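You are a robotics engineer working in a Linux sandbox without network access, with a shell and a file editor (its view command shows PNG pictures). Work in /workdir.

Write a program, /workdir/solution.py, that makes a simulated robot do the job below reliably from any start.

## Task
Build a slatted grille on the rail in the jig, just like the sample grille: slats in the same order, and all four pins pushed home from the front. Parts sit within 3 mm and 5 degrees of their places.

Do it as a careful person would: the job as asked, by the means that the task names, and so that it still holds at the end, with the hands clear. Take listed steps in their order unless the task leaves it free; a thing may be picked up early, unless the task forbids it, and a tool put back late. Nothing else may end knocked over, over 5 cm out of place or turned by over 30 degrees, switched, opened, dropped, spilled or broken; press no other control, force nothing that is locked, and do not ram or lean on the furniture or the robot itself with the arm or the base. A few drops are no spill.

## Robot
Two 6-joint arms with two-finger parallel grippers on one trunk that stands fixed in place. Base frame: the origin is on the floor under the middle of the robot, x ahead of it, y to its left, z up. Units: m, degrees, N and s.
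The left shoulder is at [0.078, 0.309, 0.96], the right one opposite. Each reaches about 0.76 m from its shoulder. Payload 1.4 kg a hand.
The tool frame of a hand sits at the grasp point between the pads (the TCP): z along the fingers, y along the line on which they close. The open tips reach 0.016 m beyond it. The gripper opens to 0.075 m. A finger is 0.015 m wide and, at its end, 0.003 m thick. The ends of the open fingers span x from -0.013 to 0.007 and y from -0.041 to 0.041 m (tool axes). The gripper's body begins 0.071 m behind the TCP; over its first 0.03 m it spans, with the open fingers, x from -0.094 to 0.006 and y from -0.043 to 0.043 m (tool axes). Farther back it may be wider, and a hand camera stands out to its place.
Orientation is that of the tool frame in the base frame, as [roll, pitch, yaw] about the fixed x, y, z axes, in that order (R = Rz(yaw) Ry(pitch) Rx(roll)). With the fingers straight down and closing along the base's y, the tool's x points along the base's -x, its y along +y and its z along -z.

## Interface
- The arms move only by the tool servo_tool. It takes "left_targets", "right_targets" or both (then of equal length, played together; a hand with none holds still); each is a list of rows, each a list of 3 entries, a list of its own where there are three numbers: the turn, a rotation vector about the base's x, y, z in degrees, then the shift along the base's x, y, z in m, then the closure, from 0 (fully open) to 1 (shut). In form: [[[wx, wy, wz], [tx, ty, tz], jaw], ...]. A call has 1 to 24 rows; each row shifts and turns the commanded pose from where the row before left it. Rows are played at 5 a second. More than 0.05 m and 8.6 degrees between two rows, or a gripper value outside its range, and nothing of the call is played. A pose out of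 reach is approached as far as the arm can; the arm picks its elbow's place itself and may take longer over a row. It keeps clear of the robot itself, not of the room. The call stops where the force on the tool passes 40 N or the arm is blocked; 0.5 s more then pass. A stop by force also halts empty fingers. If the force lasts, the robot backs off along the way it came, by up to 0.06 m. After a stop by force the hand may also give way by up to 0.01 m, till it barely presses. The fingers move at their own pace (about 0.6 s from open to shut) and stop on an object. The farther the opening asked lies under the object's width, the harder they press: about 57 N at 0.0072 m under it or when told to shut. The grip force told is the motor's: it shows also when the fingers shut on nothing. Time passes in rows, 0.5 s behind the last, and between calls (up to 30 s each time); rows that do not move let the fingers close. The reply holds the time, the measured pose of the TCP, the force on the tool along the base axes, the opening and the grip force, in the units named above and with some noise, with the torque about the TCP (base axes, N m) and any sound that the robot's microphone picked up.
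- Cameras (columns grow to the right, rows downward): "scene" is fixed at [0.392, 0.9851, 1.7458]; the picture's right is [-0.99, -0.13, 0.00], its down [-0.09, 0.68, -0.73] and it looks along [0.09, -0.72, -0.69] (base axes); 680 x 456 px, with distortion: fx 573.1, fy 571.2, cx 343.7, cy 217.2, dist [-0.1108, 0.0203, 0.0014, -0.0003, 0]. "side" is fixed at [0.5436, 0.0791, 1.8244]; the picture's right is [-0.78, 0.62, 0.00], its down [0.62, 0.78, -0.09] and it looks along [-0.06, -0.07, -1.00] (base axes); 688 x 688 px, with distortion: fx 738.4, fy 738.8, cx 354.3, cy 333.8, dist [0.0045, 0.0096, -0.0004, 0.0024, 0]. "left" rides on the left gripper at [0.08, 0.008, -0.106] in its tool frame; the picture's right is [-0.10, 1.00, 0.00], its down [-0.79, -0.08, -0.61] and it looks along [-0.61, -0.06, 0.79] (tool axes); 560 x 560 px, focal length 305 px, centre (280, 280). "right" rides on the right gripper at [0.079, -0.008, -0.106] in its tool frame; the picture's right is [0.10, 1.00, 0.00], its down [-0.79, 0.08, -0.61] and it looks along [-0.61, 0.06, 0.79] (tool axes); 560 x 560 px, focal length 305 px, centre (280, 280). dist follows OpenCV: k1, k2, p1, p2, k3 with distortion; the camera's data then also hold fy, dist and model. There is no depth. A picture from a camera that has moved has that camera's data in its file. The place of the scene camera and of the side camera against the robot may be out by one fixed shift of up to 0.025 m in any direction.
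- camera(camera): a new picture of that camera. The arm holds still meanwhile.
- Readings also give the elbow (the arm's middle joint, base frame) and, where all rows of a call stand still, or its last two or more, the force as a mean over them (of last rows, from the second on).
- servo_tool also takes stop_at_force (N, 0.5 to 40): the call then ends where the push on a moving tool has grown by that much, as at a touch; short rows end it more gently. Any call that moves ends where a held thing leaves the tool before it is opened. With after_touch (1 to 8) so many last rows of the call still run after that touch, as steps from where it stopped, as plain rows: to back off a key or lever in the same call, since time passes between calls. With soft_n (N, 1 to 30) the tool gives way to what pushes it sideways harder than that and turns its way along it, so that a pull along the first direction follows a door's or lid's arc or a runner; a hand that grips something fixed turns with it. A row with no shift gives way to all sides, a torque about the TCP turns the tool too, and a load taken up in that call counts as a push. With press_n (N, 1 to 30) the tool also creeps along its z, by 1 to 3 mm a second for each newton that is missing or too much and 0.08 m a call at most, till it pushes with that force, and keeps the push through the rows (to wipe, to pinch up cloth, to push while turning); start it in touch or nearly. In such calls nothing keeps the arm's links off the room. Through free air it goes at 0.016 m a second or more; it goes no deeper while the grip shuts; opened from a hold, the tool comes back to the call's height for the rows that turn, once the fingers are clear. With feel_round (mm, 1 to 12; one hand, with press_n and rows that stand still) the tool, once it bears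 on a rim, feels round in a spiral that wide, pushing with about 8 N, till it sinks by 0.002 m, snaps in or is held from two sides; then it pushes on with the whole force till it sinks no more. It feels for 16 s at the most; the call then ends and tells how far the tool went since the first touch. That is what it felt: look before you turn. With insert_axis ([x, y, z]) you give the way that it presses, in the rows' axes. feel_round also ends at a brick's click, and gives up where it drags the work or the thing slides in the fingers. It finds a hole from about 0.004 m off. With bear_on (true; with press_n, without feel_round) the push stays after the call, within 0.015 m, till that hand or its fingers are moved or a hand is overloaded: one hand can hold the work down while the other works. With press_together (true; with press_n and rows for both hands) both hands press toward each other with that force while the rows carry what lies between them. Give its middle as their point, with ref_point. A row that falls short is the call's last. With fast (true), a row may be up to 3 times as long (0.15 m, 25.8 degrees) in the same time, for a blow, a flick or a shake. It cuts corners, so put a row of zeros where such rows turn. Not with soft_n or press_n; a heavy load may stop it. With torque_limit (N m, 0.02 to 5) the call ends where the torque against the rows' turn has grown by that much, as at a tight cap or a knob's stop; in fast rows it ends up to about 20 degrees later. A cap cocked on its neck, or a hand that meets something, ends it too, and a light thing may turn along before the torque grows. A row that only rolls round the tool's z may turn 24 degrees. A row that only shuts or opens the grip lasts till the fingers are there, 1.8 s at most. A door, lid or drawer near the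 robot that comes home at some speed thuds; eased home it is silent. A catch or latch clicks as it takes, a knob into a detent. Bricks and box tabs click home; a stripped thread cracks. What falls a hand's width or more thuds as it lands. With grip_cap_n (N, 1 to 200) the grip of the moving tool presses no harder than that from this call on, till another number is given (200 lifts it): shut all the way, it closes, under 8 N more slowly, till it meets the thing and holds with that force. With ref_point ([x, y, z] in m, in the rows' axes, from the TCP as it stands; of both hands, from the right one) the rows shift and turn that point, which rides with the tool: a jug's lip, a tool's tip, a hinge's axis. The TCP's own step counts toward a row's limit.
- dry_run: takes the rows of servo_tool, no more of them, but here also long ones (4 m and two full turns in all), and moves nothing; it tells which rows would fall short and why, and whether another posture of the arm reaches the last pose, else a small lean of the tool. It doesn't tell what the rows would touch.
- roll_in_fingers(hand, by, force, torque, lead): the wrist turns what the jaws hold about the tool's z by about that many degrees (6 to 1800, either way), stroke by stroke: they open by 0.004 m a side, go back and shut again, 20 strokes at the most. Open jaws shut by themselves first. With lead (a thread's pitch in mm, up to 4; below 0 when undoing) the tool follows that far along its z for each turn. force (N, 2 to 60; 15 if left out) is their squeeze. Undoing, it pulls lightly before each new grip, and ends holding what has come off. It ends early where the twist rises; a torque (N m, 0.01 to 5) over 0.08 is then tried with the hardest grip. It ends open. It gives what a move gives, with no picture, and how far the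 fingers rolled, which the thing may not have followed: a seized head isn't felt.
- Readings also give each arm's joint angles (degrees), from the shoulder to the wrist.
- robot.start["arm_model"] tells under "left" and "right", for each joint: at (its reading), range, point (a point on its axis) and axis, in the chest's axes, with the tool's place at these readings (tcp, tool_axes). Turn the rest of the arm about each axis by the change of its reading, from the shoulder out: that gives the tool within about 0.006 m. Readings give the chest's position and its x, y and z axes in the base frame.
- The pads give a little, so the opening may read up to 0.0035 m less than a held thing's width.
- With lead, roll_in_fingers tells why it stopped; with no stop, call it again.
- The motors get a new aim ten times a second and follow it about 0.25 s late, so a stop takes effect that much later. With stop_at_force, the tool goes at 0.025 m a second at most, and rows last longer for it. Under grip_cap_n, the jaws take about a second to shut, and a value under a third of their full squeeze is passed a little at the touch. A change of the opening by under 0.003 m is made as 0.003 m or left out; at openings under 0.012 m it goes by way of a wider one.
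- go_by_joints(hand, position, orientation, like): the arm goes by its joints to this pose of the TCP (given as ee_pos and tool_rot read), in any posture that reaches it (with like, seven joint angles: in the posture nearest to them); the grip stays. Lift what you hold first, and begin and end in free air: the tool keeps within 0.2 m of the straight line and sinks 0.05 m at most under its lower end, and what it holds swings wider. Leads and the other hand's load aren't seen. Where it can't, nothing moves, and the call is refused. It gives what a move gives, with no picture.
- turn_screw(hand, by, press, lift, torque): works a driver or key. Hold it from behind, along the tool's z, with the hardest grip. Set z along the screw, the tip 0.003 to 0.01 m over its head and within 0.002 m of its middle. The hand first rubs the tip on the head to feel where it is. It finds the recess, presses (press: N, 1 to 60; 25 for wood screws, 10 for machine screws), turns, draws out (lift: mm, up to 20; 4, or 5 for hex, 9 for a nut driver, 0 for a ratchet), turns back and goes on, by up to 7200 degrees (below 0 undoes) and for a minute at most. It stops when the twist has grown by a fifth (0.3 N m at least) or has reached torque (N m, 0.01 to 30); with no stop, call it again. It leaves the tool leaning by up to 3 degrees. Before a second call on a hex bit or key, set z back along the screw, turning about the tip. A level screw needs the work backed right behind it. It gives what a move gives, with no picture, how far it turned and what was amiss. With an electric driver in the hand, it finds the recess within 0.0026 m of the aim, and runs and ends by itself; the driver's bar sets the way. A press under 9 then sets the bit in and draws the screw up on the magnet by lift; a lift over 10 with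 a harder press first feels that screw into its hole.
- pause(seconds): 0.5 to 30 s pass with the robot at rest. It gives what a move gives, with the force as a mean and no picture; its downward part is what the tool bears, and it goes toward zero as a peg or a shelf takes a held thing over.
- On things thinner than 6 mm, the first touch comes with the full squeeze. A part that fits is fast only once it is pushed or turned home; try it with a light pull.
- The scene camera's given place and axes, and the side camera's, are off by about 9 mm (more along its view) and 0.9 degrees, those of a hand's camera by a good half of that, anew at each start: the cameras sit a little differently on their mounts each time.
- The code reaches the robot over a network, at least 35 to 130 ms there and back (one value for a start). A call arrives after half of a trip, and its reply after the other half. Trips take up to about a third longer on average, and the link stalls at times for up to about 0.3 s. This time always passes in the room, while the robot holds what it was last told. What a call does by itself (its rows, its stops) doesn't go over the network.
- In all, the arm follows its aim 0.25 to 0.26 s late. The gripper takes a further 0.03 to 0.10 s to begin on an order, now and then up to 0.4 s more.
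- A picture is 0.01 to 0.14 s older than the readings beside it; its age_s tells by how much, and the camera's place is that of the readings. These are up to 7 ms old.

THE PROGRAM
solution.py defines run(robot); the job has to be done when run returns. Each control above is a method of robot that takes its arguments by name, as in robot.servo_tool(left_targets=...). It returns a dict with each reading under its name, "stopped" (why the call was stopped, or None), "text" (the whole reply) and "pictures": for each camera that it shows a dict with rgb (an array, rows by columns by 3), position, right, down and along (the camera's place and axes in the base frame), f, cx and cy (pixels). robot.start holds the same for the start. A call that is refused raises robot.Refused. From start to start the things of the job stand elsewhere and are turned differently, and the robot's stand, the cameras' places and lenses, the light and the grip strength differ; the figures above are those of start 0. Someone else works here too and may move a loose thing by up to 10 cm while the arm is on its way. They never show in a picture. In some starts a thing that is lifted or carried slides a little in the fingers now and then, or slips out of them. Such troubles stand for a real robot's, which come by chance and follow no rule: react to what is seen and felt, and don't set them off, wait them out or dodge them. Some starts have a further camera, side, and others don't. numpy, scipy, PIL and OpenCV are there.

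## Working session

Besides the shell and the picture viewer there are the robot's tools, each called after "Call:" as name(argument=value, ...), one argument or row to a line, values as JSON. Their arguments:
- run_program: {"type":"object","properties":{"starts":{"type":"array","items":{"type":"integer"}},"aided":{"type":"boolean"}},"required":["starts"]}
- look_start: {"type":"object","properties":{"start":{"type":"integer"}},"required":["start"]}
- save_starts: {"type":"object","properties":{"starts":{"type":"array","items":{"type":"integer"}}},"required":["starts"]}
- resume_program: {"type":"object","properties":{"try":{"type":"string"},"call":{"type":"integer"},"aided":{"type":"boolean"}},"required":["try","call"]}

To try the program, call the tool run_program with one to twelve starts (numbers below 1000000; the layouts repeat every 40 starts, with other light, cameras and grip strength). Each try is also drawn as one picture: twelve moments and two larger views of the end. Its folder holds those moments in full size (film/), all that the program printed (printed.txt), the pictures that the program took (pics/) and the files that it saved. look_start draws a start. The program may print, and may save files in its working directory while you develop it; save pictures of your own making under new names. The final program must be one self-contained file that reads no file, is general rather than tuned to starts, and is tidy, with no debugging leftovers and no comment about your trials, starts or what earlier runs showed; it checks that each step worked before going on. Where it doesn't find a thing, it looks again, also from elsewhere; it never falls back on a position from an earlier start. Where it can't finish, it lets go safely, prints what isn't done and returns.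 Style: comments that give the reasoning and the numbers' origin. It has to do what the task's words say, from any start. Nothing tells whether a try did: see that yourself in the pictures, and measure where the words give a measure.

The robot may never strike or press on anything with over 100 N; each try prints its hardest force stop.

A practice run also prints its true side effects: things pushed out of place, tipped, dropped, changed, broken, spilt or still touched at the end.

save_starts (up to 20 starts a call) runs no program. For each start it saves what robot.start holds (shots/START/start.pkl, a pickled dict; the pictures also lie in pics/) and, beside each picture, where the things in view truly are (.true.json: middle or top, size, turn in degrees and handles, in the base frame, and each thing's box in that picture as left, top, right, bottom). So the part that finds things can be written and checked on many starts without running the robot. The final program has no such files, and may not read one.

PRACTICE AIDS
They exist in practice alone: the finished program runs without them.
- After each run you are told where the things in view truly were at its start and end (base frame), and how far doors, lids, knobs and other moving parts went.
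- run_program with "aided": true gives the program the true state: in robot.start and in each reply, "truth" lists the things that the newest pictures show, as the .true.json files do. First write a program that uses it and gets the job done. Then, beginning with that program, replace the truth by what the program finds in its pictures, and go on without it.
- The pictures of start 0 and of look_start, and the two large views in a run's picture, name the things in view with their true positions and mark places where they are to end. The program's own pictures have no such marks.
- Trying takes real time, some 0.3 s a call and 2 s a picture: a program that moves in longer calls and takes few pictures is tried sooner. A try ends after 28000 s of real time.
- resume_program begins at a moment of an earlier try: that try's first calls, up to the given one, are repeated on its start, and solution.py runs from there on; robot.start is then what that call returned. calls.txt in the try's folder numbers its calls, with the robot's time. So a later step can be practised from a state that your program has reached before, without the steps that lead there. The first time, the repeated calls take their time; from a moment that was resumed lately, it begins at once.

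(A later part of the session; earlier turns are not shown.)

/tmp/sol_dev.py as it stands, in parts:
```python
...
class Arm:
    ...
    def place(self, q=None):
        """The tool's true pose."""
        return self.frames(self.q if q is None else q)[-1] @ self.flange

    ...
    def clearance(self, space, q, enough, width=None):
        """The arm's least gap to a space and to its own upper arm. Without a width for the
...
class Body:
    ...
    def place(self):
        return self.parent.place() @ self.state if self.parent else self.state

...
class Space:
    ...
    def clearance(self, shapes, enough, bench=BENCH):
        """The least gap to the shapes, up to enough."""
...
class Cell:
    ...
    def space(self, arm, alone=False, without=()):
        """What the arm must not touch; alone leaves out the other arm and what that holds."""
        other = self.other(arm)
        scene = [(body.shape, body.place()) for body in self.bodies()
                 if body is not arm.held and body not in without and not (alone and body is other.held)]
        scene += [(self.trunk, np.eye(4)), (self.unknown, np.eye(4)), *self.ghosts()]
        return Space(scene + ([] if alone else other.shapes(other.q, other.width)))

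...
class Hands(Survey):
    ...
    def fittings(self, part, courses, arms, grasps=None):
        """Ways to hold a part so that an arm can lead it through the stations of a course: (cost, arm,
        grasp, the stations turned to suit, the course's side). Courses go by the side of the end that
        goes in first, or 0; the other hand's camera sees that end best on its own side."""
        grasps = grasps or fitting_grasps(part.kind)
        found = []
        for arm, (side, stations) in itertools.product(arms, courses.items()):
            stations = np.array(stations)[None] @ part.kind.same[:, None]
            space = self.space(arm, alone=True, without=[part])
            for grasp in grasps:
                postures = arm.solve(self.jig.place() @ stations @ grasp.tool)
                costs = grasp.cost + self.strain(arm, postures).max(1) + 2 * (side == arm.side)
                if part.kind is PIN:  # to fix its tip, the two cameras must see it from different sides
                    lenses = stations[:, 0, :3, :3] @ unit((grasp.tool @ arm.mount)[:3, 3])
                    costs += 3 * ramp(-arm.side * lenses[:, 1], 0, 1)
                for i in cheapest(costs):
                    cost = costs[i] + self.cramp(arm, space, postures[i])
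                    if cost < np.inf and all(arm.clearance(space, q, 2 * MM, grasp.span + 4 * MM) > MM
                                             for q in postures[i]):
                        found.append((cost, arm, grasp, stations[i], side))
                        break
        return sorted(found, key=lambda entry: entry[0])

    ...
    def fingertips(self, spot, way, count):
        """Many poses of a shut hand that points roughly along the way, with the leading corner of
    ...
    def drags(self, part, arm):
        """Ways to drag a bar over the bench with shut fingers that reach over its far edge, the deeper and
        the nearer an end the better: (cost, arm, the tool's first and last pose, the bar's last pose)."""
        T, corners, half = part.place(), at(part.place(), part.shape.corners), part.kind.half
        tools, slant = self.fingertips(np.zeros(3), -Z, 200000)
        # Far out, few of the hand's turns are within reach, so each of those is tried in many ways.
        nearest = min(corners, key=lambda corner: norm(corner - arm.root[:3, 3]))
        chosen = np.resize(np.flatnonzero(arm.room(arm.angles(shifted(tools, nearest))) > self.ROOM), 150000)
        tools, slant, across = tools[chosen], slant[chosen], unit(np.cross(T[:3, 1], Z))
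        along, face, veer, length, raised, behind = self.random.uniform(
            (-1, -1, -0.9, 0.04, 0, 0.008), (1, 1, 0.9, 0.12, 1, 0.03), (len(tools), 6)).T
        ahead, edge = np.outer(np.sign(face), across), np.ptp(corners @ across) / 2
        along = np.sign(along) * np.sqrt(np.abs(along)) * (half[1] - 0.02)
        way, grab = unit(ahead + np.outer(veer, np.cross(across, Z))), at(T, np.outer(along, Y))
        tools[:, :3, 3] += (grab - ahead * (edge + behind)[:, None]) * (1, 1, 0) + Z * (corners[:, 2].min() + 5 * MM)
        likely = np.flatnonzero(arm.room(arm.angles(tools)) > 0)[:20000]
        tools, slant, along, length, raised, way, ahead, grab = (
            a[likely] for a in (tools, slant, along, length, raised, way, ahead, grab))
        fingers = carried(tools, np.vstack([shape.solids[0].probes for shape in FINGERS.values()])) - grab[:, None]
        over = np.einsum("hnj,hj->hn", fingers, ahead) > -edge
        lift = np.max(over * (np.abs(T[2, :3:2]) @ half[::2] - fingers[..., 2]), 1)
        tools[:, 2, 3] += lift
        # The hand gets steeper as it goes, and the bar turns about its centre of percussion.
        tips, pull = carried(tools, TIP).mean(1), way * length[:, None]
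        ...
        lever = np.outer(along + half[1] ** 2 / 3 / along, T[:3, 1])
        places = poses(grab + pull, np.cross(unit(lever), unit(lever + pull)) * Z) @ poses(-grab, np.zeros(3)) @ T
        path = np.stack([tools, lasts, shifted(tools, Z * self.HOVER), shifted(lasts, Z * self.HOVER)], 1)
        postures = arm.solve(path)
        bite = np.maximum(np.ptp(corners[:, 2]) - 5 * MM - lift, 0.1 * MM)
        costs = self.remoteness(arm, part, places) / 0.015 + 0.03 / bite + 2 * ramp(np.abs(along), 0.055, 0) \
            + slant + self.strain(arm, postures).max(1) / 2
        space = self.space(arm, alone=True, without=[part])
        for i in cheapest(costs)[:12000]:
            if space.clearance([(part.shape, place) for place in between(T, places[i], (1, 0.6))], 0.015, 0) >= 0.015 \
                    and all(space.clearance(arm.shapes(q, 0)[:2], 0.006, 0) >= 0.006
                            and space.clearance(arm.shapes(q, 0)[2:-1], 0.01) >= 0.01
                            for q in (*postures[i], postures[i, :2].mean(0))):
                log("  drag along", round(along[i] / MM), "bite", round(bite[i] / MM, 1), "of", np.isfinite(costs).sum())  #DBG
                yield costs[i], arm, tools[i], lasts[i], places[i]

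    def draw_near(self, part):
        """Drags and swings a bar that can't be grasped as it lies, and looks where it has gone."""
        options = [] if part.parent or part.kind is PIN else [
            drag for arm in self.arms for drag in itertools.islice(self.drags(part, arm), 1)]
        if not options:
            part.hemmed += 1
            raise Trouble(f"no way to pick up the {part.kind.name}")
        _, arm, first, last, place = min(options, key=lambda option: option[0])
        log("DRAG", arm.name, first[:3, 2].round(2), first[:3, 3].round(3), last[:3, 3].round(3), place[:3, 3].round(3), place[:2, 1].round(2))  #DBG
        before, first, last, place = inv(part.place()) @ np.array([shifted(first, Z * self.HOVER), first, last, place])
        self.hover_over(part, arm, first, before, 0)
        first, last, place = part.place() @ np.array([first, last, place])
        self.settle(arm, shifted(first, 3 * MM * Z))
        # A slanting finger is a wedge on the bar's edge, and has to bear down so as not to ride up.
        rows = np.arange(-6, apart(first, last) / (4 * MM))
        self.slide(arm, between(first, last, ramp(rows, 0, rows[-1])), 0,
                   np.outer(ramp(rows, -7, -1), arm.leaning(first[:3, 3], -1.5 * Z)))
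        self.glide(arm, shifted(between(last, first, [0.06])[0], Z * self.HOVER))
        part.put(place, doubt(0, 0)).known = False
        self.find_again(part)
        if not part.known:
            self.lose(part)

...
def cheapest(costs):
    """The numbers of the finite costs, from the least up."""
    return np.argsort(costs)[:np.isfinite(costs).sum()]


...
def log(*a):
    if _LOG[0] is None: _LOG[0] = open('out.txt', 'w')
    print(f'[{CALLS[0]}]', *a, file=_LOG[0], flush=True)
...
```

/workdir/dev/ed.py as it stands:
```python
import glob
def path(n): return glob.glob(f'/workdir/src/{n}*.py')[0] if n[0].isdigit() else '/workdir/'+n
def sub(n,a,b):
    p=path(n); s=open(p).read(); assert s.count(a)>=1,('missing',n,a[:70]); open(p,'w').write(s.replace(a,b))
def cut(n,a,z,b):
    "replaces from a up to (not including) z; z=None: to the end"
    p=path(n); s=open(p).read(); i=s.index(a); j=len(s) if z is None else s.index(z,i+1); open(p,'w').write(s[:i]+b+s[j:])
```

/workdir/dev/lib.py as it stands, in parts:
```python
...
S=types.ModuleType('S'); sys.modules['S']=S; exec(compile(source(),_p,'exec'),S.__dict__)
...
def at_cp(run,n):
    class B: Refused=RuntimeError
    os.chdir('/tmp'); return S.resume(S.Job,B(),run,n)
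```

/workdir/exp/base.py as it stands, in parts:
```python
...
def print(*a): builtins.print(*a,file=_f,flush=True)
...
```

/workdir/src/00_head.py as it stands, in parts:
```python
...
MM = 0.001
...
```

```bash
cd /workdir; cat > /tmp/e.py <<'EOF'
from ed import *
sub('80', 'self.fingertips(np.zeros(3), -Z, 200000)', 'self.fingertips(np.zeros(3), -Z, 50000)')
sub('80', '> self.ROOM), 150000)', '> self.ROOM), 30000)')
sub('80', '> 0)[:20000]', '> 0)[:4000]')
sub('80', 'for i in cheapest(costs)[:12000]:\n            if space.clearance([(part.shape, place) for', 'for i in cheapest(costs):\n            if space.clearance([(part.shape, place) for')
sub('80', 'drag for arm in self.arms for drag in itertools.islice(self.drags(part, arm), 1)]', 'drag for arm in self.arms * 15 for drag in itertools.islice(self.drags(part, arm), 1)]')
sub('80', '''        """Ways to drag a bar over the bench with shut fingers that reach over its far edge, the deeper and
        the nearer an end the better: (cost, arm, the tool's first and last pose, the bar's last pose)."""
''', '''        """Some ways, drawn at random, to drag a bar over the bench with shut fingers that reach over its far
        edge. The best come first: (cost, arm, the tool's first and last pose, the bar's last pose)."""
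''')
sub('80', '''                log("  drag along", round(along[i] / MM), "bite", round(bite[i] / MM, 1), "of", np.isfinite(costs).sum())  #DBG
''', '')
EOF
PYTHONPATH=dev:/tmp:. python3 /tmp/e.py
cat > dev/d318.py <<'EOF'
from lib import *
import time,itertools,resource
S.log=lambda *a:print(*a)
mb=lambda:resource.getrusage(0).ru_maxrss//1000
for run,n in (('043_start318',694),('044_start78',40),('036_start256',679),('043_start303',None)):
    n=n or min(int(os.path.basename(f)[2:-4]) for f in glob.glob(f'/workdir/runs/{run}/cp*.pkl'))
    c=at_cp(run,n); p=[p for p in c.parts if p.kind is S.RAIL][0]; print(run,p.place()[:3,3],p.place()[:3,1],mb())
    for k in range(2):
        t=time.time(); o=[d for arm in c.arms*15 for d in itertools.islice(c.drags(p,arm),1)]
        print(len(o),[round(d[0]) for d in sorted(o,key=lambda d:d[0])[:5]],round(time.time()-t),'s',mb(),'MB')
EOF
OMP_NUM_THREADS=1 ./py dev/d318.py
```

```text
043_start318 [ 0.7441 -0.1336  0.7559] [-0.673   0.7397  0.001 ] 102
2 [63, 75] 6 s 145 MB
2 [61, 68] 6 s 155 MB
044_start78 [ 0.7467 -0.1348  0.7557] [-0.6705  0.7419  0.0018] 155
4 [70, 71, 85, 223] 6 s 158 MB
3 [64, 64, 122] 6 s 158 MB
036_start256 [ 0.7988 -0.2841  0.756 ] [-0.5097  0.8604 -0.0014] 158
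15 [49, 49, 49, 50, 50] 3 s 168 MB
15 [48, 49, 49, 49, 49] 3 s 191 MB
043_start303 [ 0.5378 -0.2417  0.7557] [ 0.0914 -0.9958 -0.0034] 191
15 [37, 37, 37, 37, 37] 9 s 191 MB
15 [37, 37, 37, 37, 37] 9 s 191 MB
```

```bash
cd /workdir; cat src/55_find.py src/75_survey.py
```

```text
# ----------------------------------------------------------------------------
# Finding a thing whose place is unknown, by the colours on both sides of its outline
# ----------------------------------------------------------------------------

def carried(T, points):
    """at() for many poses."""
    return np.einsum("hij,nj->hni", T[:, :3, :3], points, optimize=True) + T[:, None, :3, 3]


class Scan:
    """Scores poses of a kind of thing in frozen shots. Pixels tell nothing where they show the
    robot, a known thing of the colour that is looked for, or one that is well in front."""

    COARSE = 4  # px to a cell of the map of known things

    def __init__(self, shots):
        self.shots, self.taken = shots, []
        for shot in shots:
            columns, rows = (np.arange(self.COARSE / 2, n, self.COARSE) for n in shot.size)
            cells = np.stack(np.meshgrid(columns, rows), -1)
            self.taken.append([a.reshape(cells.shape[:2]) for a in cast(shot, shot.scenery, cells.reshape(-1, 2))[:2]])

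    def colours(self, number, T, points, material):
        """How well the points suit their material in a shot, and whether they are in view."""
        shot, (depth, stuff) = self.shots[number], self.taken[number]
        seen = carried(inv(shot.place()) @ T, points)
        pixels = shot.project(seen)
        u, v = np.moveaxis(np.clip(pixels, 0, shot.size - 1).astype(int) // self.COARSE, -1, 0)
        known, clear = stuff[v, u], depth[v, u] > seen[..., 2] - 0.02
        return shot.suit(material, pixels), shot.holds(pixels) & clear & (known != ROBOT) & (known != material)

    def filled(self, shape, T):
        """A quick test: has the thing's core the right colour wherever it is in view?"""
        core = [(solid.corners.mean(0) * 0.6 + corner * 0.4, solid.material)
                for solid in shape.solids for corner in solid.corners[::len(solid.corners) // 4 + 1]]
        points, material = map(np.array, zip(*core))
        suits, valid = np.swapaxes([self.colours(n, T, points, material) for n in range(len(self.shots))], 0, 1)
        return np.sum(suits * valid, (0, 2)) / (np.sum(valid, (0, 2)) + 0.5)

    def shown(self, shape, T):
        """The share of the thing's edges that is in view in the best of the shots."""
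        return max(self.colours(n, T[None], shape.points, ROBOT)[1].mean() for n in range(len(self.shots)))

    def shade(self, kind, T):
        """Beech and walnut have one hue, but walnut is darker than the fixtures' pine. Gives the
        log of that ratio, in the shot where the thing glints least."""
        corners = kind.shape.solids[0].corners
        core = at(T, corners.mean(0) + np.outer(np.linspace(-0.6, 0.6, 9), Y * corners[:, 1].max()))
        shades = [colour_at(shot, core)[0] - np.log(np.percentile(shot.soft[shot.suits[PINE] > 0.8, 0], 60))
                  for shot in self.shots if np.sum(shot.suits[PINE] > 0.8) > 200]
        return min((shade for shade in shades if not np.isnan(shade)), default=-0.4)

    def outlined(self, shape, T, gap):
        """The share of the outline with the thing's colour inside it and another outside."""
        plain = np.flatnonzero(shape.lines[shape.line_of, 14] < 0)
        i = plain[np.linspace(0, len(plain) - 1, 70).astype(int)]
        lines, points = shape.lines[shape.line_of[i]], shape.points[i]
        material, outward = lines[:, 13].astype(int), unit(lines[:, 6:9] + lines[:, 9:12])
        inward = min(gap, 0.7 * np.ptp(shape.corners, axis=0).min())
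        hits = count = 0
        for number, shot in enumerate(self.shots):
            eye = np.einsum("hji,hj->hi", T[:, :3, :3], shot.place()[:3, 3] - T[:, :3, 3])
            front1, front2 = (eye @ n.T > np.sum(points * n, 1) for n in (lines[:, 6:9], lines[:, 9:12]))
            inside, valid = self.colours(number, T, points - inward * outward, material)
            outside, beyond = self.colours(number, T, points + gap * outward, material)
            use = (front1 != front2) & valid
            hits += np.sum(use * inside * (1 - np.where(beyond, outside, 0.3)), 1)
            count += np.sum(use + 0.15 * (front1 != front2), 1) / 1.15
        return hits / np.maximum(count, 1)

    def ground(self, spots):
        """Lifts spots of the bench onto the known things there, as seen from far above."""
        shot, height = self.shots[0], 1000
        back = inv(pose(Z * height) @ UPSIDE_DOWN)
        scene = [(shape, back @ shot.place() @ T) for shape, T in shot.scenery[len(shot.robot):]]
        depth = cast(Pinhole(), scene, Pinhole().project(at(back, spots)))[0]
        return np.c_[spots[:, :2], np.maximum(spots[:, 2], height - depth)]

    def on_bench(self, kind, area, most):
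        """The likeliest poses of a thing that lies level in an area ((x, y) low and high), best first."""
        shape = kind.rough
        size = np.sort(np.ptp(shape.corners, axis=0))
        step = np.clip(size[1] / 3, 4 * MM, 12 * MM)
        turn = min(2.5 * step / size[2], 0.5)
        spots = np.mgrid[area[0][0]:area[1][0]:step, area[0][1]:area[1][1]:step].reshape(2, -1).T
        spots = poses(self.ground(np.c_[spots, np.full(len(spots), BENCH)]), np.zeros(3))
        found = []
        for rest in kind.rests:
            first = shape.solids[0]
            middle = at(rest, first.corners.mean(0))[None] * Z
            suit = [np.prod(self.colours(n, spots, middle, first.material), 0) for n in range(len(self.shots))]
            likely = spots[np.argsort(-np.sum(suit, 0)[:, 0])[:min(np.sum(np.max(suit, 0) > 0.3), 2000)]]
            T = (likely[:, None] @ poses(np.zeros(3), np.outer(np.arange(0, 2 * np.pi, turn), Z)) @ rest)
            T = T.reshape(-1, 4, 4)
            T = T[np.argsort(-np.hstack([self.filled(shape, batch) for batch in np.array_split(T, 8)]))[:12000]]
            score = np.hstack([self.outlined(shape, batch, step) for batch in np.array_split(T, 8)])
            for _ in range(most):
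                if score.max(initial=0) > 0.2:
                    best = T[score.argmax()]
                    score[np.linalg.norm(T[:, :3, 3] - best[:3, 3], axis=1) < size[2] / 5] = 0
                    found.append(self.climb(shape, best, step, turn))
        return sorted(found, key=lambda entry: -entry[0])[:most]

    def aslant(self, kind, area, most):
        """Like on_bench(), for a bar that leans on something. It is laid through pairs of the
        points of space that have its colour from all sides."""
        shape, step, random = kind.rough, 6 * MM, np.random.default_rng(0)
        (x0, y0), (x1, y1) = area
        points = np.mgrid[x0:x1:step, y0:y1:step, BENCH + step:BENCH + 0.32:step].reshape(3, -1).T
        suits, valid = np.swapaxes([self.colours(n, UPRIGHT[None], points, shape.solids[0].material)
                                    for n in range(len(self.shots))], 0, 1)[:, :, 0]
        evidence = np.sum(valid * np.log(0.1 + 1.9 * suits), 0)
        points = points[np.argsort(-evidence)[:min(np.sum(evidence > 0.9), 2000)]]
        if len(points) < 10:
            return []
        a, b = random.choice(points, (2, 30000)) + random.uniform(-step / 2, step / 2, (2, 30000, 3))
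        along = unit(b - a)
        across = unit(np.cross(along, random.normal(size=a.shape)))
        T = poses(a + along * random.uniform(0, kind.half[1], (len(a), 1)), np.zeros(3))
        T[:, :3, :3] = np.stack([across, along, np.cross(across, along)], -1)
        T = T[np.argsort(-self.filled(shape, T))[:8000]]
        score, found = np.hstack([self.outlined(shape, batch, step) for batch in np.array_split(T, 8)]), []
        while len(found) < most and score.max() > 0.2:
            best = T[score.argmax()]
            score[np.linalg.norm(T[:, :3, 3] - best[:3, 3], axis=1) < 0.02] = 0
            for scale in np.geomspace(1, 0.15, 10):
                moves = scale * random.normal(size=(2, 300, 3)) * np.linspace(0, 1, 300)[:, None]
                value, best = self.best(shape, best @ poses(moves[0] * (4, 12, 4) * MM, moves[1] * (3, 25, 3) * DEG), step)
            found.append((value, best))
        return found

    def by_screws(self, kind, most):
        """Like on_bench(), for a fixture: it is turned about each blue spot that may be its screw."""
        shot, eye = self.shots[0], self.shots[0].place()[:3, 3]
        blue = np.log(shot.rgb[..., 2] + 4) - np.log(shot.rgb[..., 0] + 4)
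        spot = (cv2.GaussianBlur(blue, (0, 0), 1.5) - cv2.GaussianBlur(blue, (0, 0), 4)) \
            * cv2.GaussianBlur(shot.suits[PINE], (0, 0), 5) * (0.3 + shot.suits[BLUE])
        v, u = np.nonzero((spot == cv2.dilate(spot, np.ones((9, 9)))) & (spot > 0.01))
        rays = shot.rays(np.c_[u, v][np.argsort(-spot[v, u])[:16]]) @ shot.place()[:3, :3].T
        turns, found = np.outer(np.arange(0, 360, 2) * DEG, Z), []
        for ray in rays[rays[:, 2] < -0.1]:
            T = np.vstack([poses(eye + ray * (BENCH + screw[2] - eye[2]) / ray[2], turns) @ pose(-screw)
                           for screw in kind.shape.screws if screw[0] < 0])
            score = self.outlined(kind.rough, T, 8 * MM)
            found.append((score.max(), T[score.argmax()]))
        return sorted(found, key=lambda entry: -entry[0])[:most]

    def best(self, shape, tries, gap):
        score = (self.outlined(shape, tries, gap) + self.outlined(shape, tries, gap / 2.5)) / 2
        return score.max(), tries[score.argmax()]

    def climb(self, shape, T, step, turn):
        moves = np.array(list(itertools.product((0, -1, 1), repeat=3)))
        for scale in (0.5, 0.5, 0.5, 0.25, 0.25, 0.12):
            tries = poses(T[:3, 3] + moves * (1, 1, 0) * step * scale, moves * Z * turn * scale)
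            score, T = self.best(shape, tries @ pose(rotation=T[:3, :3]), step)
        return score, T


def colour_at(shot, points):
    """The median log colour over the last axis of the points, of those that aren't hidden;
    NaN where all are."""
    seen = at(inv(shot.place()), points).reshape(-1, 3)
    pixels = shot.project(seen)
    clear = shot.holds(pixels) & (cast(shot, shot.scenery, pixels)[0] > seen[:, 2] - 4 * MM)
    u, v = np.clip(np.rint(pixels), 0, shot.size - 1).astype(int).T
    colours = np.ma.array(np.log(shot.rgb[v, u] + 4), mask=np.repeat(~clear, 3)).reshape(np.shape(points))
    return np.ma.median(colours, -2).filled(np.nan)


def read_slats(shot, T):
    """The sample's slats from the bottom up, and the least contrast that this order rests on
    (0 or less: no order fits). Against the stiles beside them, white slats are bluer and walnut
    ones darker; the order is the one that puts those slats where that is most so."""
    heights = np.arange(2 * SHOULDER - 1) + RAIL_TOP + 0.5
    slats, stiles = (colour_at(shot, at(T, [[np.array([x, y, z]) * MM for y in across] for z in heights]))
                     for x, across in ((-3, range(-55, 56, 10)), (-9, (-91, -83, 83, 91))))
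    change = slats - stiles
    if np.isnan(change).any():
        return None, 0
    signs = {WHITE: change[:, 2] - change[:, 0], WALNUT: -change[:, 1], BEECH: 0 * heights}
    totals = {material: np.r_[0, np.cumsum(sign)] for material, sign in signs.items()}

    def bands(order):
        tops = np.cumsum([SLAT_WIDTH[material] for material in order])
        return zip(order, np.r_[0, tops], tops)

    orders = ([WHITE if i in white else WALNUT if i in dark else BEECH for i in range(11)]
              for white in itertools.combinations(range(11), SLAT_COUNT[WHITE])
              for dark in itertools.combinations(set(range(11)) - set(white), SLAT_COUNT[WALNUT]))
    order = max(orders, key=lambda order: sum(totals[m][b] - totals[m][a] for m, a, b in bands(order)))
    contrasts = []
    for material in (WHITE, WALNUT):
        means = np.array([signs[material][a + 3:b - 3].mean() for _, a, b in bands(order)])
        contrasts.append(means[np.equal(order, material)].min() - means[np.not_equal(order, material)].max())
    return order, min(contrasts)


# ----------------------------------------------------------------------------
# Finding the fixtures and the parts, and reading the sample
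# ----------------------------------------------------------------------------

def square(middle, half):
    """Nine points over a square of the bench."""
    return [(*(np.array(step) * half + middle), BENCH) for step in itertools.product((-1, 0, 1), repeat=2)]


class Survey(Cell):
    WITHIN_REACH = ((0.15, -0.6), (0.95, 0.6))

    def find_fixtures(self):
        """Both hands look over the bench from high up, which also calibrates them."""
        # Squares of the bench (x, y toward the hand's side) and how slantwise each is seen;
        # the slanting views are for the tall sample.
        views = [(0.5, 0.05, 0.3), (0.45, 0.27, 0.2), (0.8, 0.25, 1.1), (0.58, 0.25, 0.35), (0.55, -0.05, 0.5),
                 (0.38, 0.35, 0.1), (0.7, 0.1, 0.9), (0.36, 0.1, 0.1), (0.55, 0.42, 0.3), (0.85, -0.1, 1.3)]
        for body in self.fixtures:
            body.known = False
        for arm in self.arms:
            arm.forget()
            self.look(arm)
        sightings = dict.fromkeys(self.fixtures + self.arms, 0)
        for (x, y, slant), arm in itertools.product(views, self.arms):
            self.view(square((x, y * arm.side), 0.17), 0.44 * np.hypot(1, slant), (-slant, 0, 1), 12,
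                      [arm], self.fixtures)
            shot = self.shoot(arm)
            self.learn(shot, self.spot_fixtures(shot))
            agreements = {body: shot.agreement[body] for body in self.bodies() if shot.seen[body] > 6}
            if min(agreements.values(), default=1) < 0.5:
                raise Trouble("the pictures of the bench contradict each other")
            for body, agreement in agreements.items():
                sightings[body] += agreement > 0.7
            sightings[arm] += agreements.get(self.jig, 0) > 0.7
            if min(sightings.values()) >= 2:
                return self.fence_in()
        raise Trouble("the jig, the racks, the pin block and the sample were not all found")

    def spot_fixtures(self, shot):
        """Looks for the fixtures that are still missing. Gives their poses in the camera's frame."""
        self.freeze(shot, without=self.fixtures)
        guesses = {}
        for kind in filter(self.missing, (JIG, RACK, BLOCK, SAMPLE)):
            scan = Scan([shot])
            rough = scan.on_bench(kind, self.WITHIN_REACH, 5) if kind is SAMPLE else scan.by_screws(kind, 5)
            fits = [polish([shot], kind, T, doubt(12, 3)) for score, T in rough if score > 0.3]
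            for T, agreement, _ in sorted(fits, key=lambda fit: -fit[1]):
                if self.missing(kind) and agreement > 0.8 and scan.shown(kind.rough, T) > 0.7 \
                        and abs(T[2, 3] - BENCH) < 0.05 \
                        and all(norm((body.place() - T)[:3, 3]) > 0.09 for body in self.bodies()):
                    T = max(T @ kind.same, key=lambda same: same[0, 0])
                    flat = pose([*T[:2, 3], BENCH], rot(Z * np.arctan2(T[1, 0], T[0, 0])))
                    body = self.missing(kind)[0].put(flat, doubt((60, 60, 0), (0, 0, 10)))
                    log("spot", kind.name, round(agreement, 2), T[:3, 3].round(2))  #DBG
                    guesses[body] = inv(shot.place()) @ T
                    shot.scenery.append((kind.shape, guesses[body]))
        return guesses

    def fence_in(self):
        """The job's own patch of the bench is that round its fixtures. Beside and behind it
        other things may stand, so the arms stay high there."""
        corners = np.vstack([at(body.place(), body.shape.corners) for body in self.fixtures])[:, :2]
        self.patch = corners.min(0) - (0.05, 0.07), corners.max(0) + (0.05, 0.07)
        self.front = corners[:, 0].min()
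        (near, right), (far, left) = np.divide(self.patch, MM)
        top = BENCH / MM
        self.unknown = Shape().bulk((far, far + 300), 1000, (0, 1600), ANY)
        for edge, way in ((left, 1), (right, -1)):
            self.unknown.bulk((near, far), (edge, edge + way * 150), (0, top + 90), ANY)
            self.unknown.bulk((near, far), (edge + way * 150, edge + way * 600), (0, top + 280), ANY)
        self.unknown.done()

    def read_sample(self):
        """The order of the slats, once two clear views agree on it."""
        face = np.array(list(itertools.product([-9], (-90, 0, 90), (RAIL_TOP, 170, 260)))) * MM
        readings = []
        for side in (0.3, -0.3, 0, 0.5, -0.5):
            T = self.sample.place()
            arm = self.view(at(T, face), 0.3, T[:3, :3] @ (-1, side, 0.4), 15, of=[self.sample])
            order, contrast = read_slats(self.look(arm), self.sample.place())
            log("sample", order, contrast)  #DBG
            if contrast > 0.1:
                if order in readings:
                    return order
                readings.append(order)
        raise Trouble("the sample's slats can't be told apart")

    def missing(self, kind):
        return [body for body in self.fixtures + self.parts if body.kind is kind and not body.known]

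    def find_parts(self):
        """Takes stock, from scratch, of the parts that are neither built in nor held."""
        for part in self.parts:
            part.known = part.built or any(arm.held is part for arm in self.arms)
        for rack in self.racks:
            rack.shape = RACK.shape
        kinds = list(dict.fromkeys(part.kind for part in self.parts))
        for fixture in self.racks + [self.block]:
            grid = np.array(list(itertools.product((-0.85, -0.3, 0.3, 0.85), (-1.3, 0, 1.3), [1.7])))
            shots = [self.look(self.view(at(fixture.place(), grid * fixture.kind.half), 0.24, way, 15, of=[fixture]))
                     for way in ((-0.7, 0.35, 1), (-0.5, -0.35, 1))]
            if fixture in self.racks:
                fixture.shape = BARE_RACK
            self.spot_seated(shots, kinds, [fixture])
        self.search(kinds, self.jig.place()[:2, 3] - (0.12, 0))

    def find_again(self, part):
        """Looks for a part from where it was last. If that fails, it may have been taken for another."""
        near = np.clip(part.place()[:2, 3], self.patch[0] + 0.1, self.patch[1] - 0.1)
        self.search([part.kind], near, {STILE: 0.4, PIN: 0.2}.get(part.kind, 0.3))  # a stile may still stand up
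        if self.missing(part.kind):
            self.find_parts()

    def search(self, kinds, near, distance=0.3):
        """Goes over the bench square by square, from near a point outward, till no part of these
        kinds is missing. Two views of a square tell a thing's height, and so a slat from a stile.
        Two more also show what leans on something."""
        low, high = self.patch
        middles = [low + (high - low) * (x, y) for x in (0.25, 0.72) for y in (0.2, 0.5, 0.8)]
        others = [(middle, []) for middle in sorted(middles, key=lambda middle: norm(middle - near))]
        ways = (-0.6, 0.4, 1), (-0.3, -0.4, 1), (0.1, 0.2, 1), (-0.9, -0.1, 1)
        for middle, shots in [(near, [])] * 2 + others * 2:
            if any(map(self.missing, kinds)):
                corners = square(middle, min(0.12, 0.4 * distance))
                shots += [self.look(self.view(corners, distance, way, 18, of=self.bodies()))
                          for way in ways[len(shots):][:2]]
                self.spot_seated(shots, kinds, self.fixtures)
                self.spot_loose(shots, kinds, np.clip([middle - 0.25, middle + 0.25], low - 0.05, high + 0.05))

    def seats(self, kind):
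        """Where a fixture holds this kind of part: the fixture, the pose and its play."""
        if kind is PIN:
            return [(self.block, pose(np.array([0, y, 21]) * MM), doubt((0.5, 0.5, 1), (2, 2, 0))) for y in SOCKETS]
        if kind in SLATS.values():
            height = kind.rests[1][2, 3] + 8 * MM
            return [(rack, pose((x * MM, 0, height)), doubt((0.7, 8, 0.3), (0.2, 4, 0.4)))
                    for rack in self.racks for x in SLOTS]
        return []

    def spot_seated(self, shots, kinds, fixtures):
        scan = Scan([self.freeze(shot) for shot in shots])
        options = []
        for kind in filter(self.missing, kinds):
            for fixture, seat, play in self.seats(kind):
                slides = np.outer(np.linspace(-3, 3, 17) * np.sqrt(play[1, 1]), Y)
                T = fixture.place() @ seat @ poses(slides, np.zeros(3))
                rough = scan.outlined(kind.shape, T, 3 * MM) - np.abs(slides[:, 1])
                if fixture in fixtures and rough.max() > 0.2 and self.vacant(kind, T[8], fixture):
                    options += [(kind, T[i], play, fixture) for i in {8, rough.argmax()}]
        self.accept(scan, options, 0.5)

    def spot_loose(self, shots, kinds, area):
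        scan = Scan([self.freeze(shot) for shot in shots])
        options = []
        for kind in filter(self.missing, kinds):
            # The outline doesn't tell where a stile's groove or the rail's mortises are.
            rolls = [UPRIGHT] + [UPSIDE_DOWN, FLAT, inv(FLAT)] * (kind in (STILE, RAIL))
            for rough, T in scan.on_bench(kind, area, 4):
                options += [(kind, T @ roll, doubt((4, 4, 0.4), (0.4, 0.4, 3), level(T @ roll)), None)
                            for roll in rolls[:2] if rough > 0.35]
            for rough, T in scan.aslant(kind, area, 3) if len(shots) > 2 and kind is not PIN else ():
                options += [(kind, T @ roll, doubt((2, 6, 2), (1.5, 10, 1.5)), None) for roll in rolls if rough > 0.35]
        self.accept(scan, options, 0.7)

    def vacant(self, kind, T, parent):
        others = [body for body in self.bodies() if body is not parent]
        gap = Space([(body.shape, body.place()) for body in others]).clearance([(kind.shape, T)], 0, bench=0)
        return gap > -1.5 * MM and not any(
            solid.distance(np.zeros((1, 3)), inv(body.place()) @ T) < MM
            for body in others for solid in body.shape.solids)

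    def accept(self, scan, options, enough):
        """Takes the options that fit best, as long as their places are vacant."""
        fitted = []
        for kind, T, play, parent in options:
            T, agreement, weakest = polish(scan.shots, kind, T, play)
            material = kind.shape.solids[0].material
            score = agreement if parent is self.block else (agreement + weakest) / 2
            shade = scan.shade(kind, T)
            score -= 0.3 * ramp(shade, *{BEECH: (-0.3, -0.8), WHITE: (-0.6, -1.0), WALNUT: (-0.6, 0)}[material])
            fitted.append((score, kind, T, play, parent))
            if score > enough - .15: log("  opt", kind.name, np.round([score, agreement, weakest, shade], 2), T[:3, 3].round(3))  #DBG
        for score, kind, T, play, parent in sorted(fitted, key=lambda entry: -entry[0]):
            if score > enough and self.missing(kind) and self.vacant(kind, T, parent):
                log("part", kind.name, round(score, 2), T[:3, 3].round(3))  #DBG
                self.missing(kind)[0].put(T, play, parent)
```

```bash
cd /workdir; cat src/40_vision.py src/50_belief.py
```

```text
# ----------------------------------------------------------------------------
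# Pictures: where a shape's edges should be, and where the picture has them
# ----------------------------------------------------------------------------

def ramp(value, zero, one):
    return np.clip((value - zero) / (one - zero), 0, 1)


class Pinhole:
    f, centre = 1.0, np.zeros(2)

    def project(self, points):
        return points[..., :2] / np.maximum(points[..., 2:], 1e-4) * self.f + self.centre

    def rays(self, pixels):
        return np.c_[(pixels - self.centre) / self.f, np.ones(len(pixels))]


class Picture(Pinhole):
    """A hand camera's picture, with how well each pixel suits each material."""

    def __init__(self, data):
        self.f = data["f"]
        self.centre = np.array([data["cx"], data["cy"]]) - 0.5  # pixel centres at whole numbers
        raw = np.asarray(data["rgb"], np.float32)
        self.size = np.array(raw.shape[1::-1])
        self.rgb = cv2.GaussianBlur(raw, (0, 0), 0.6)
        self.soft = cv2.GaussianBlur(raw, (0, 0), 1.0)
        self.suits = self.classify(self.soft)

    @staticmethod
    def classify(rgb):
        """Ratios of the channels hardly change with the light. In the plane of log(R/G) and
        log(G/B), beech and walnut lie at about 35 degrees and the fixtures' pine at 65."""
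        light = rgb.max(-1)
        some = rgb[::6, ::6].reshape(-1, 3) + 4
        tint = some / some[:, 1:2]
        greys = tint[np.argsort(np.ptp(tint, axis=1))[:len(tint) // 2]]  # hand, bench and floor
        rgb = rgb / np.median(greys, 0)
        r, g, b = np.moveaxis(np.log(rgb + 4), -1, 0)
        hue = np.degrees(np.arctan2(g - b, r - g))
        chroma = np.hypot(g - b, r - g)
        # Bright faces go pale, and at last white.
        wood = np.max([ramp(chroma, 0.18, 0.33), ramp(rgb[..., 0] - rgb[..., 2], 22, 42),
                       ramp(light, 225, 250) * ramp(r - b, 0.02, 0.1)], 0)
        red = wood * ramp(hue, 0, 15) * ramp(hue, 56, 46)
        around = cv2.medianBlur(light.astype(np.uint8), 51) + 1.0
        suits = np.ones((8,) + hue.shape, np.float32)
        suits[BEECH] = np.maximum(red, wood * ramp(light, 245, 254)) * ramp(light, 25, 60)
        suits[PINE] = wood * ramp(hue, 44, 54) * ramp(hue, 105, 90)
        suits[WHITE] = ramp(chroma, 0.3, 0.17) * ramp(rgb[..., 0] - rgb[..., 2], 42, 22) \
            * (ramp(light, 45, 90) + ramp(light / around, 1.05, 1.35)) / 2
        suits[WALNUT] = ramp(r - b, 0.08, 0.3) * ramp(hue, 60, 48) * ramp(light, 240, 170)
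        suits[BLUE] = ramp(b - r, 0.0, 0.25)
        suits[ROBOT] = ramp(chroma, 0.45, 0.25)
        return suits

    def holds(self, pixels, margin=0):
        return np.all((pixels >= margin) & (pixels <= self.size - 1 - margin), axis=-1)

    def suit(self, material, pixels):
        u, v = np.moveaxis(np.clip(np.rint(pixels), 0, self.size - 1).astype(int), -1, 0)
        return self.suits[material, v, u]


def cast(picture, scene, pixels):
    """Depth, material, face normal and number of the nearest shape behind each pixel.
    The scene is a list of (shape, pose in the camera's frame)."""
    rays = picture.rays(pixels)
    depth = np.full(len(rays), np.inf)
    material, owner = np.zeros(len(rays), int), np.full(len(rays), -1)
    normal = np.zeros((len(rays), 3))
    u, v = pixels.T

    def within(points, among):
        if points[:, 2].max() < 0.01:
            return among[:0]
        if points[:, 2].min() < 0.01:
            return among
        seen = picture.project(points)
        (u0, v0), (u1, v1) = seen.min(0), seen.max(0)
        return among[(u[among] >= u0) & (u[among] <= u1) & (v[among] >= v0) & (v[among] <= v1)]

    for number, (shape, T) in enumerate(scene):
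        near = within(at(T, shape.corners), np.arange(len(rays)))
        for solid in shape.solids if len(near) else ():
            i = within(at(T, solid.corners), near)
            if not len(i):
                continue
            faces = solid.planes[:, :3] @ T[:3, :3].T
            slope = rays[i] @ faces.T
            reach = (faces @ T[:3, 3] - solid.planes[:, 3]) / np.where(slope == 0, 1e-12, slope)
            enter = np.where(slope < 0, reach, -np.inf)
            face, first = enter.argmax(1), enter.max(1)
            hit = (first < np.where(slope >= 0, reach, np.inf).min(1)) & (first > 0) & (first < depth[i])
            i = i[hit]
            depth[i], normal[i] = first[hit], faces[face[hit]]
            material[i], owner[i] = solid.material, number
    return depth, material, normal, owner


class Edges:
    """Samples along those edges of a scene that the camera should see."""

    SPACING = 4.0  # px between samples, about the width of the strip that each one averages
    PEAKS = 4      # colour steps kept for each sample

    def __init__(self, picture, scene, wanted):
        self.picture = picture
        parts = [self.sample(number, *scene[number]) for number in wanted]
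        (self.owner, self.index, self.line, self.local, place, self.pixel, self.across, lines,
         inward, outline) = map(np.concatenate, zip(*parts))
        own, inner = lines[:, 13].astype(int), lines[:, 14].astype(int)
        self.rounding = lines[:, 12] * picture.f / place[:, 2]
        offsets = (0, -1.5, 1.5, -4, 4)
        depth, stuff, normal, owner = (a.reshape((5, -1) + a.shape[1:]) for a in cast(
            picture, scene, np.vstack([self.pixel + k * self.across for k in offsets])))
        open_view = depth[0] > place[:, 2] - 2 * MM
        beside_robot = ((stuff == ROBOT) & (depth < place[:, 2])).any(0) & (own != ROBOT)
        self.sides = stuff[1:3].T.copy()
        patch = inner >= 0
        self.sides[patch] = np.where(inward[:, None], np.c_[own, inner], np.c_[inner, own])[patch]
        self.crease = self.sides[:, 0] == self.sides[:, 1]
        flush = self.crease & (np.sum(normal[1] * normal[2], 1) > 0.8)
        # An edge just inside the outline would be paired with that, and the thing would seem bigger.
        merged = ~outline & ~patch & ((owner != self.owner) & (depth > place[:, 2] + 5 * MM))[1:3].any(0)
        self.keep(open_view & ~flush & ~merged & ~beside_robot & (self.sides == own[:, None]).any(1))

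    def keep(self, mask):
        for name, value in vars(self).items():
            if isinstance(value, np.ndarray):
                setattr(self, name, value[mask])

    def sample(self, number, shape, T):
        picture, eye = self.picture, inv(T)[:3, 3]
        place = at(T, shape.points)
        i = np.flatnonzero((place[:, 2] > 0.03) & picture.holds(picture.project(place), 3))
        lines = shape.lines[shape.line_of[i]]
        way = unit(lines[:, 3:6] - lines[:, :3])
        along = picture.project(place[i] + way @ T[:3, :3].T * shape.STEP) - picture.project(place[i])
        stride = np.clip(np.rint(self.SPACING / (np.linalg.norm(along, axis=1) + 1e-6)), 1, 999)
        sight = unit(eye - shape.points[i])
        face1, face2 = np.sum(sight * lines[:, 6:9], 1), np.sum(sight * lines[:, 9:12], 1)
        facing = np.where(lines[:, 14] >= 0, face1 > 0.3, np.maximum(face1, face2) > 0)
        smooth = (np.sum(lines[:, 6:9] * lines[:, 9:12], 1) > 0.8) & (face1 * face2 > 0)
        use = facing & ~smooth & (shape.rank[i] % stride == 0)
        i, lines, way, along, sight, face1, face2 = (
            a[use] for a in (i, lines, way, along, sight, face1, face2))
        # A rounded edge shows a little inside the sharp corner: as an outline where the line
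        # of sight grazes the rounding, as a crease at the rounding's middle.
        corner = lines[:, 6:9] + lines[:, 9:12]
        graze = unit(np.cross(sight, way))
        graze *= np.sign(np.sum(graze * corner, 1))[:, None]
        outline = (np.minimum(face1, face2) < 0)[:, None]
        local = shape.points[i] + lines[:, 12:13] * (np.where(outline, graze, unit(corner)) - corner)
        place = at(T, local)
        pixel = picture.project(place)
        across = unit(along[:, ::-1] * (1, -1))
        inward = np.sum((picture.project(at(T, local + MM * lines[:, 9:12])) - pixel) * across, 1) > 0
        return (np.full(len(i), number), i, number * 1000 + shape.line_of[i], local, place, pixel,
                across, lines, inward, outline[:, 0])

    def search(self, reach):
        """Finds the colour steps within reach (px) across each sample. Sets their distances
        from the sample and how much each looks like the edge that is looked for (0 to 1)."""
        picture = self.picture
        reach = np.broadcast_to(reach, len(self.pixel))
        half = int(np.ceil(reach.max(initial=1))) + 3
        steps = np.arange(-half, half + 0.1, 0.5)
        spots = self.pixel[:, None] + steps[:, None] * self.across[:, None]
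        if not len(spots):
            self.found = self.merit = np.zeros((0, self.PEAKS))
            return self
        along = (self.across[:, ::-1] * (1, -1))[:, None]
        strip = np.mean([cv2.remap(picture.rgb, (spots + k * along).astype(np.float32), None,
                                   cv2.INTER_LINEAR, borderMode=cv2.BORDER_REPLICATE)
                         for k in (-1.2, 0, 1.2)], 0)
        change = np.linalg.norm(np.roll(strip, -2, 1) - np.roll(strip, 2, 1), axis=2)
        before, after = np.roll(change, 1, 1), np.roll(change, -1, 1)
        contrast = change / (np.linalg.norm(strip, axis=2) + 40)
        suit = (0.2 + 0.8 * picture.suit(self.sides[:, :1], np.roll(spots, 4, 1))) \
            * (0.2 + 0.8 * picture.suit(self.sides[:, 1:], np.roll(spots, -4, 1)))
        peak = (change > before) & (change >= after) & (np.abs(steps) <= reach[:, None])
        merit = peak * picture.holds(spots, 2) * suit * np.sqrt(ramp(contrast, 0.035, 0.3))
        best = np.argsort(-merit, 1)[:, :self.PEAKS]
        middle = steps + 0.25 * (after - before) / np.maximum(2 * change - before - after, 1e-6)
        self.found, self.merit = (np.take_along_axis(a, best, 1) for a in (middle, merit))
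        return self

    def moved(self, scene):
        """How far each sample has moved across its edge with the scene's present poses (px),
        and the derivative of that by a twist of the camera."""
        place = np.empty_like(self.local)
        for number in np.unique(self.owner):
            mine = self.owner == number
            place[mine] = at(scene[number][1], self.local[mine])
        offset = np.sum((self.picture.project(place) - self.pixel) * self.across, 1)
        depth = np.maximum(place[:, 2:], 0.01)
        pull = np.c_[self.across, -np.sum(self.across * place[:, :2] / depth, 1)] * self.picture.f / depth
        return offset, -np.c_[pull, np.cross(place, pull)]

    def match(self, offset, spread):
        """Each sample's distance to its likeliest colour step, and the trust in that pairing."""
        gap = self.found - offset[:, None]
        odds = self.merit * np.exp(-0.5 * (gap / np.reshape(spread, (-1, 1))) ** 2)
        best = odds.argmax(1)[:, None]
        gap, top = (np.take_along_axis(a, best, 1)[:, 0] for a in (gap, odds))
        return gap, top / (odds.sum(1) + 0.15)


# ----------------------------------------------------------------------------
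# One Kalman filter holds the arms' errors and the poses of all things
# ----------------------------------------------------------------------------

class Belief:
    """The joint covariance of the states of its members, arms and bodies."""

    def __init__(self):
        self.members, self.cov = [], np.zeros((0, 0))

    def add(self, member, size):
        self.members.append(member)
        self.cov = np.pad(self.cov, (0, size))
        return np.arange(len(self.cov) - size, len(self.cov))

    def loosen(self, index, cov, keep=1.0):
        """Keeps that share of the old error, and adds a new one."""
        self.cov[index] *= keep
        self.cov[:, index] *= keep
        self.cov[np.ix_(index, index)] += cov


def doubt(mm, degrees, axes=None):
    """A pose's covariance in its own axes, from spreads along and about the given axes."""
    cov = np.diag(np.r_[np.ones(3) * mm * MM, np.ones(3) * degrees * DEG] ** 2)
    return cov if axes is None else adjoint(axes) @ cov @ adjoint(axes).T


def level(T):
    """The bench's axes, in the frame T."""
    return pose(rotation=T[:3, :3].T)


class Body:
    """A thing. Its state is its pose on what carries it: a fixture, a hand or the bench."""

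    def __init__(self, kind, belief):
        self.kind, self.shape, self.belief = kind, kind.shape, belief
        self.index = belief.add(self, 6)
        self.state, self.parent, self.home = np.eye(4), None, None
        self.known = self.built = False
        self.agreement = 1.0  # how well the last few pictures showed it
        self.hemmed = 0       # how often no way was found to get at it

    def put(self, T, cov, parent=None):
        self.state = inv(parent.place()) @ T if parent else T
        self.parent, self.known = parent, True
        self.belief.loosen(self.index, cov, keep=0)
        return self

    def loosen(self, cov):
        self.belief.loosen(self.index, cov)

    def rename(self, same):
        """Turns the body's frame in a way that leaves its shape as it is."""
        self.state = self.state @ same
        cov, turn = self.belief.cov, adjoint(inv(same))
        cov[self.index] = turn @ cov[self.index]
        cov[:, self.index] = cov[:, self.index] @ turn.T

    def place(self):
        return self.parent.place() @ self.state if self.parent else self.state

    def derivative(self, size):
        full = np.zeros((6, size))
        full[:, self.index] = np.eye(6)
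        return full + adjoint(inv(self.state)) @ self.parent.derivative(size) if self.parent else full

    corrected = staticmethod(nudged)


class Finger:
    """Seen by the hand's own camera, the fingers tell how that sits on its mount."""

    def __init__(self, arm, side):
        self.arm, self.shape, self.way = arm, FINGERS[side], Y * side / 2

    def on_tool(self):
        return pose(self.way * (self.arm.width + self.arm.state[-1, -1]))

    def place(self):
        return self.arm.place() @ self.on_tool()

    def derivative(self, size):
        full = adjoint(inv(self.on_tool())) @ self.arm.derivative(size)
        full[:3, self.arm.index[-1, -1]] = self.way
        return full


class Shot(Picture):
    """A picture with its camera's pose, which follows the arm's state until it is frozen."""

    def __init__(self, data, arm):
        super().__init__(data)
        self.arm, self.frozen = arm, None
        self.scenery = []  # what hides things, in the camera's frame

    def place(self):
        return self.arm.place() @ self.arm.lens() if self.frozen is None else self.frozen

    def derivative(self, size):
        if self.frozen is not None:
            return np.zeros((6, size))
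        full = adjoint(inv(self.arm.lens())) @ self.arm.derivative(size)
        full[:, self.arm.index[Arm.MOUNT]] = np.eye(6)
        full[:3, self.arm.index[Arm.JITTER, :3]] = np.eye(3)
        return full

    def scene(self, things):
        back = inv(self.place())
        return [(thing.shape, back @ thing.place()) for thing in things] + self.scenery

    def links(self, things, size):
        """For each thing, the camera's twist against it by each unknown."""
        camera = self.derivative(size)
        return [camera - adjoint(T) @ thing.derivative(size) for thing, (_, T) in zip(things, self.scene(things))]


class Fit:
    """Moves a belief's members until the edges of the given things lie on those in the shots.
    Pairings are loose at first and tighten to a pixel. Then either keep() or undo()."""

    ROUNDS = ((12, 9, 7, 5), (4, 3, 2.2), (1.6, 1.2, 1, 1))  # px
    NOISE = 0.8  # px, the scatter of single samples

    def __init__(self, belief, shots, things, guesses=(), rounds=ROUNDS):
        self.belief, self.things = belief, things
        self.prior = [member.state for member in belief.members]
        self.size = len(belief.cov)
        self.change, self.information = np.zeros(self.size), np.zeros_like(belief.cov)
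        for _ in range(3 if guesses else 0):
            self.start_from(shots[0], guesses)
        widest = np.inf
        for spreads in rounds:
            if widest > spreads[-1] or spreads is rounds[-1]:
                edges = [self.sample(shot, spreads[0]) for shot in shots]
                widest = max(found.spread.max(initial=1) for found in edges)
                for spread in spreads:
                    if spread <= max(widest, spreads[-1]):
                        self.step(shots, edges, spread)
        self.judge(shots, edges)

    def solve(self, terms):
        """Terms are (link, information, pull) of the camera's twist against a thing."""
        self.information = sum(link.T @ weight @ link for link, weight, _ in terms)
        pull = sum(link.T @ pull for link, _, pull in terms) + self.information @ self.change
        cov = self.belief.cov
        self.apply(cov @ np.linalg.solve(np.eye(self.size) + self.information @ cov, pull))

    def apply(self, change):
        self.change = change
        for member, state in zip(self.belief.members, self.prior):
            member.state = member.corrected(state, change[member.index])

    def start_from(self, shot, guesses):
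        """Guesses are rough poses of things in the camera's frame; they only set the start."""
        terms = []
        for thing, link, (_, T) in zip(self.things, shot.links(self.things, self.size), shot.scene(self.things)):
            if thing in guesses:
                weight = np.linalg.inv(doubt(2, 1, T))
                terms.append((link, weight, -weight @ adjoint(T) @ twist_between(T, guesses[thing])))
        self.solve(terms)

    def sample(self, shot, most):
        scene = shot.scene(self.things)
        edges = Edges(shot, scene, range(len(self.things)))
        slope = edges.moved(scene)[1]
        cov = np.array([link @ self.belief.cov @ link.T for link in shot.links(self.things, self.size)])
        edges.spread = np.sqrt(1 + np.einsum("ni,nij,nj->n", slope, cov[edges.owner], slope))
        # The samples of one edge share its errors, so a long edge counts as a few samples only,
        # and as fewer yet where it is rounded: light and shade shift it within the rounding.
        _, line, count = np.unique(edges.line, return_inverse=True, return_counts=True)
        edges.length = count[line]
        edges.share = 1 / (1 + edges.length * (1 + edges.rounding ** 2) / 4)
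        return edges.search(2.5 * np.minimum(edges.spread, most) + 1)

    def step(self, shots, all_edges, most):
        terms = []
        for shot, edges in zip(shots, all_edges):
            spread = np.minimum(edges.spread, most)
            offset, slope = edges.moved(shot.scene(self.things))
            gap, trust = edges.match(offset, spread)
            weighted = slope.T * trust * edges.share / (self.NOISE * spread) ** 2
            for number, link in enumerate(shot.links(self.things, self.size)):
                mine = edges.owner == number
                terms.append((link, weighted[:, mine] @ slope[mine], weighted[:, mine] @ gap[mine]))
        self.solve(terms)

    def judge(self, shots, all_edges):
        """Sets how much of each thing's edges was in view, and the share of that which was found,
        also for its two ends and its middle apart. Creases between faces of one colour often
        don't show, so they count less."""
        seen, found = np.zeros((2, len(self.things), 3))
        half = np.array([np.abs(thing.shape.solids[0].corners[:, 1]).max() for thing in self.things])
        for shot, edges in zip(shots, all_edges):
            offset = edges.moved(shot.scene(self.things))[0]
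            trust = edges.match(offset, 1.0)[1]
            weight = np.where(edges.crease, 0.3, 1) / np.sqrt(1 + edges.length / 4)
            zone = edges.owner, np.digitize(edges.local[:, 1] / half[edges.owner], (-0.93, 0.93))
            np.add.at(seen, zone, weight)
            np.add.at(found, zone, weight * ramp(trust, 0.2, 0.55))
            shot.debug = (edges, offset, None, trust)  #DBG
        self.seen = dict(zip(self.things, seen.sum(1)))
        self.agreement = dict(zip(self.things, found.sum(1) / (seen.sum(1) + 1e-9)))
        self.weakest = dict(zip(self.things, ((found + 0.2) / (seen + 0.5)).min(1)))

    def overall(self, things):
        return sum(self.agreement[thing] * self.seen[thing] for thing in things) \
            / (sum(self.seen[thing] for thing in things) + 1e-9)

    def keep(self):
        cov = self.belief.cov
        cov = np.linalg.solve(np.eye(self.size) + cov @ self.information, cov)
        self.belief.cov = (cov + cov.T) / 2

    def undo(self):
        self.apply(np.zeros(self.size))


def polish(shots, kind, T, cov):
    """Fits one thing alone to frozen shots. Gives its pose, its agreement (marked down where
    little of it is in view), and the agreement of its weakest end."""
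    body = Body(kind, Belief()).put(T, cov)
    fit = Fit(body.belief, shots, [body], rounds=((7, 5, 4), (3, 2.5, 2), (1.6, 1.2, 1)))
    return body.place(), fit.agreement[body] * fit.seen[body] / (fit.seen[body] + 1.5), fit.weakest[body]
```

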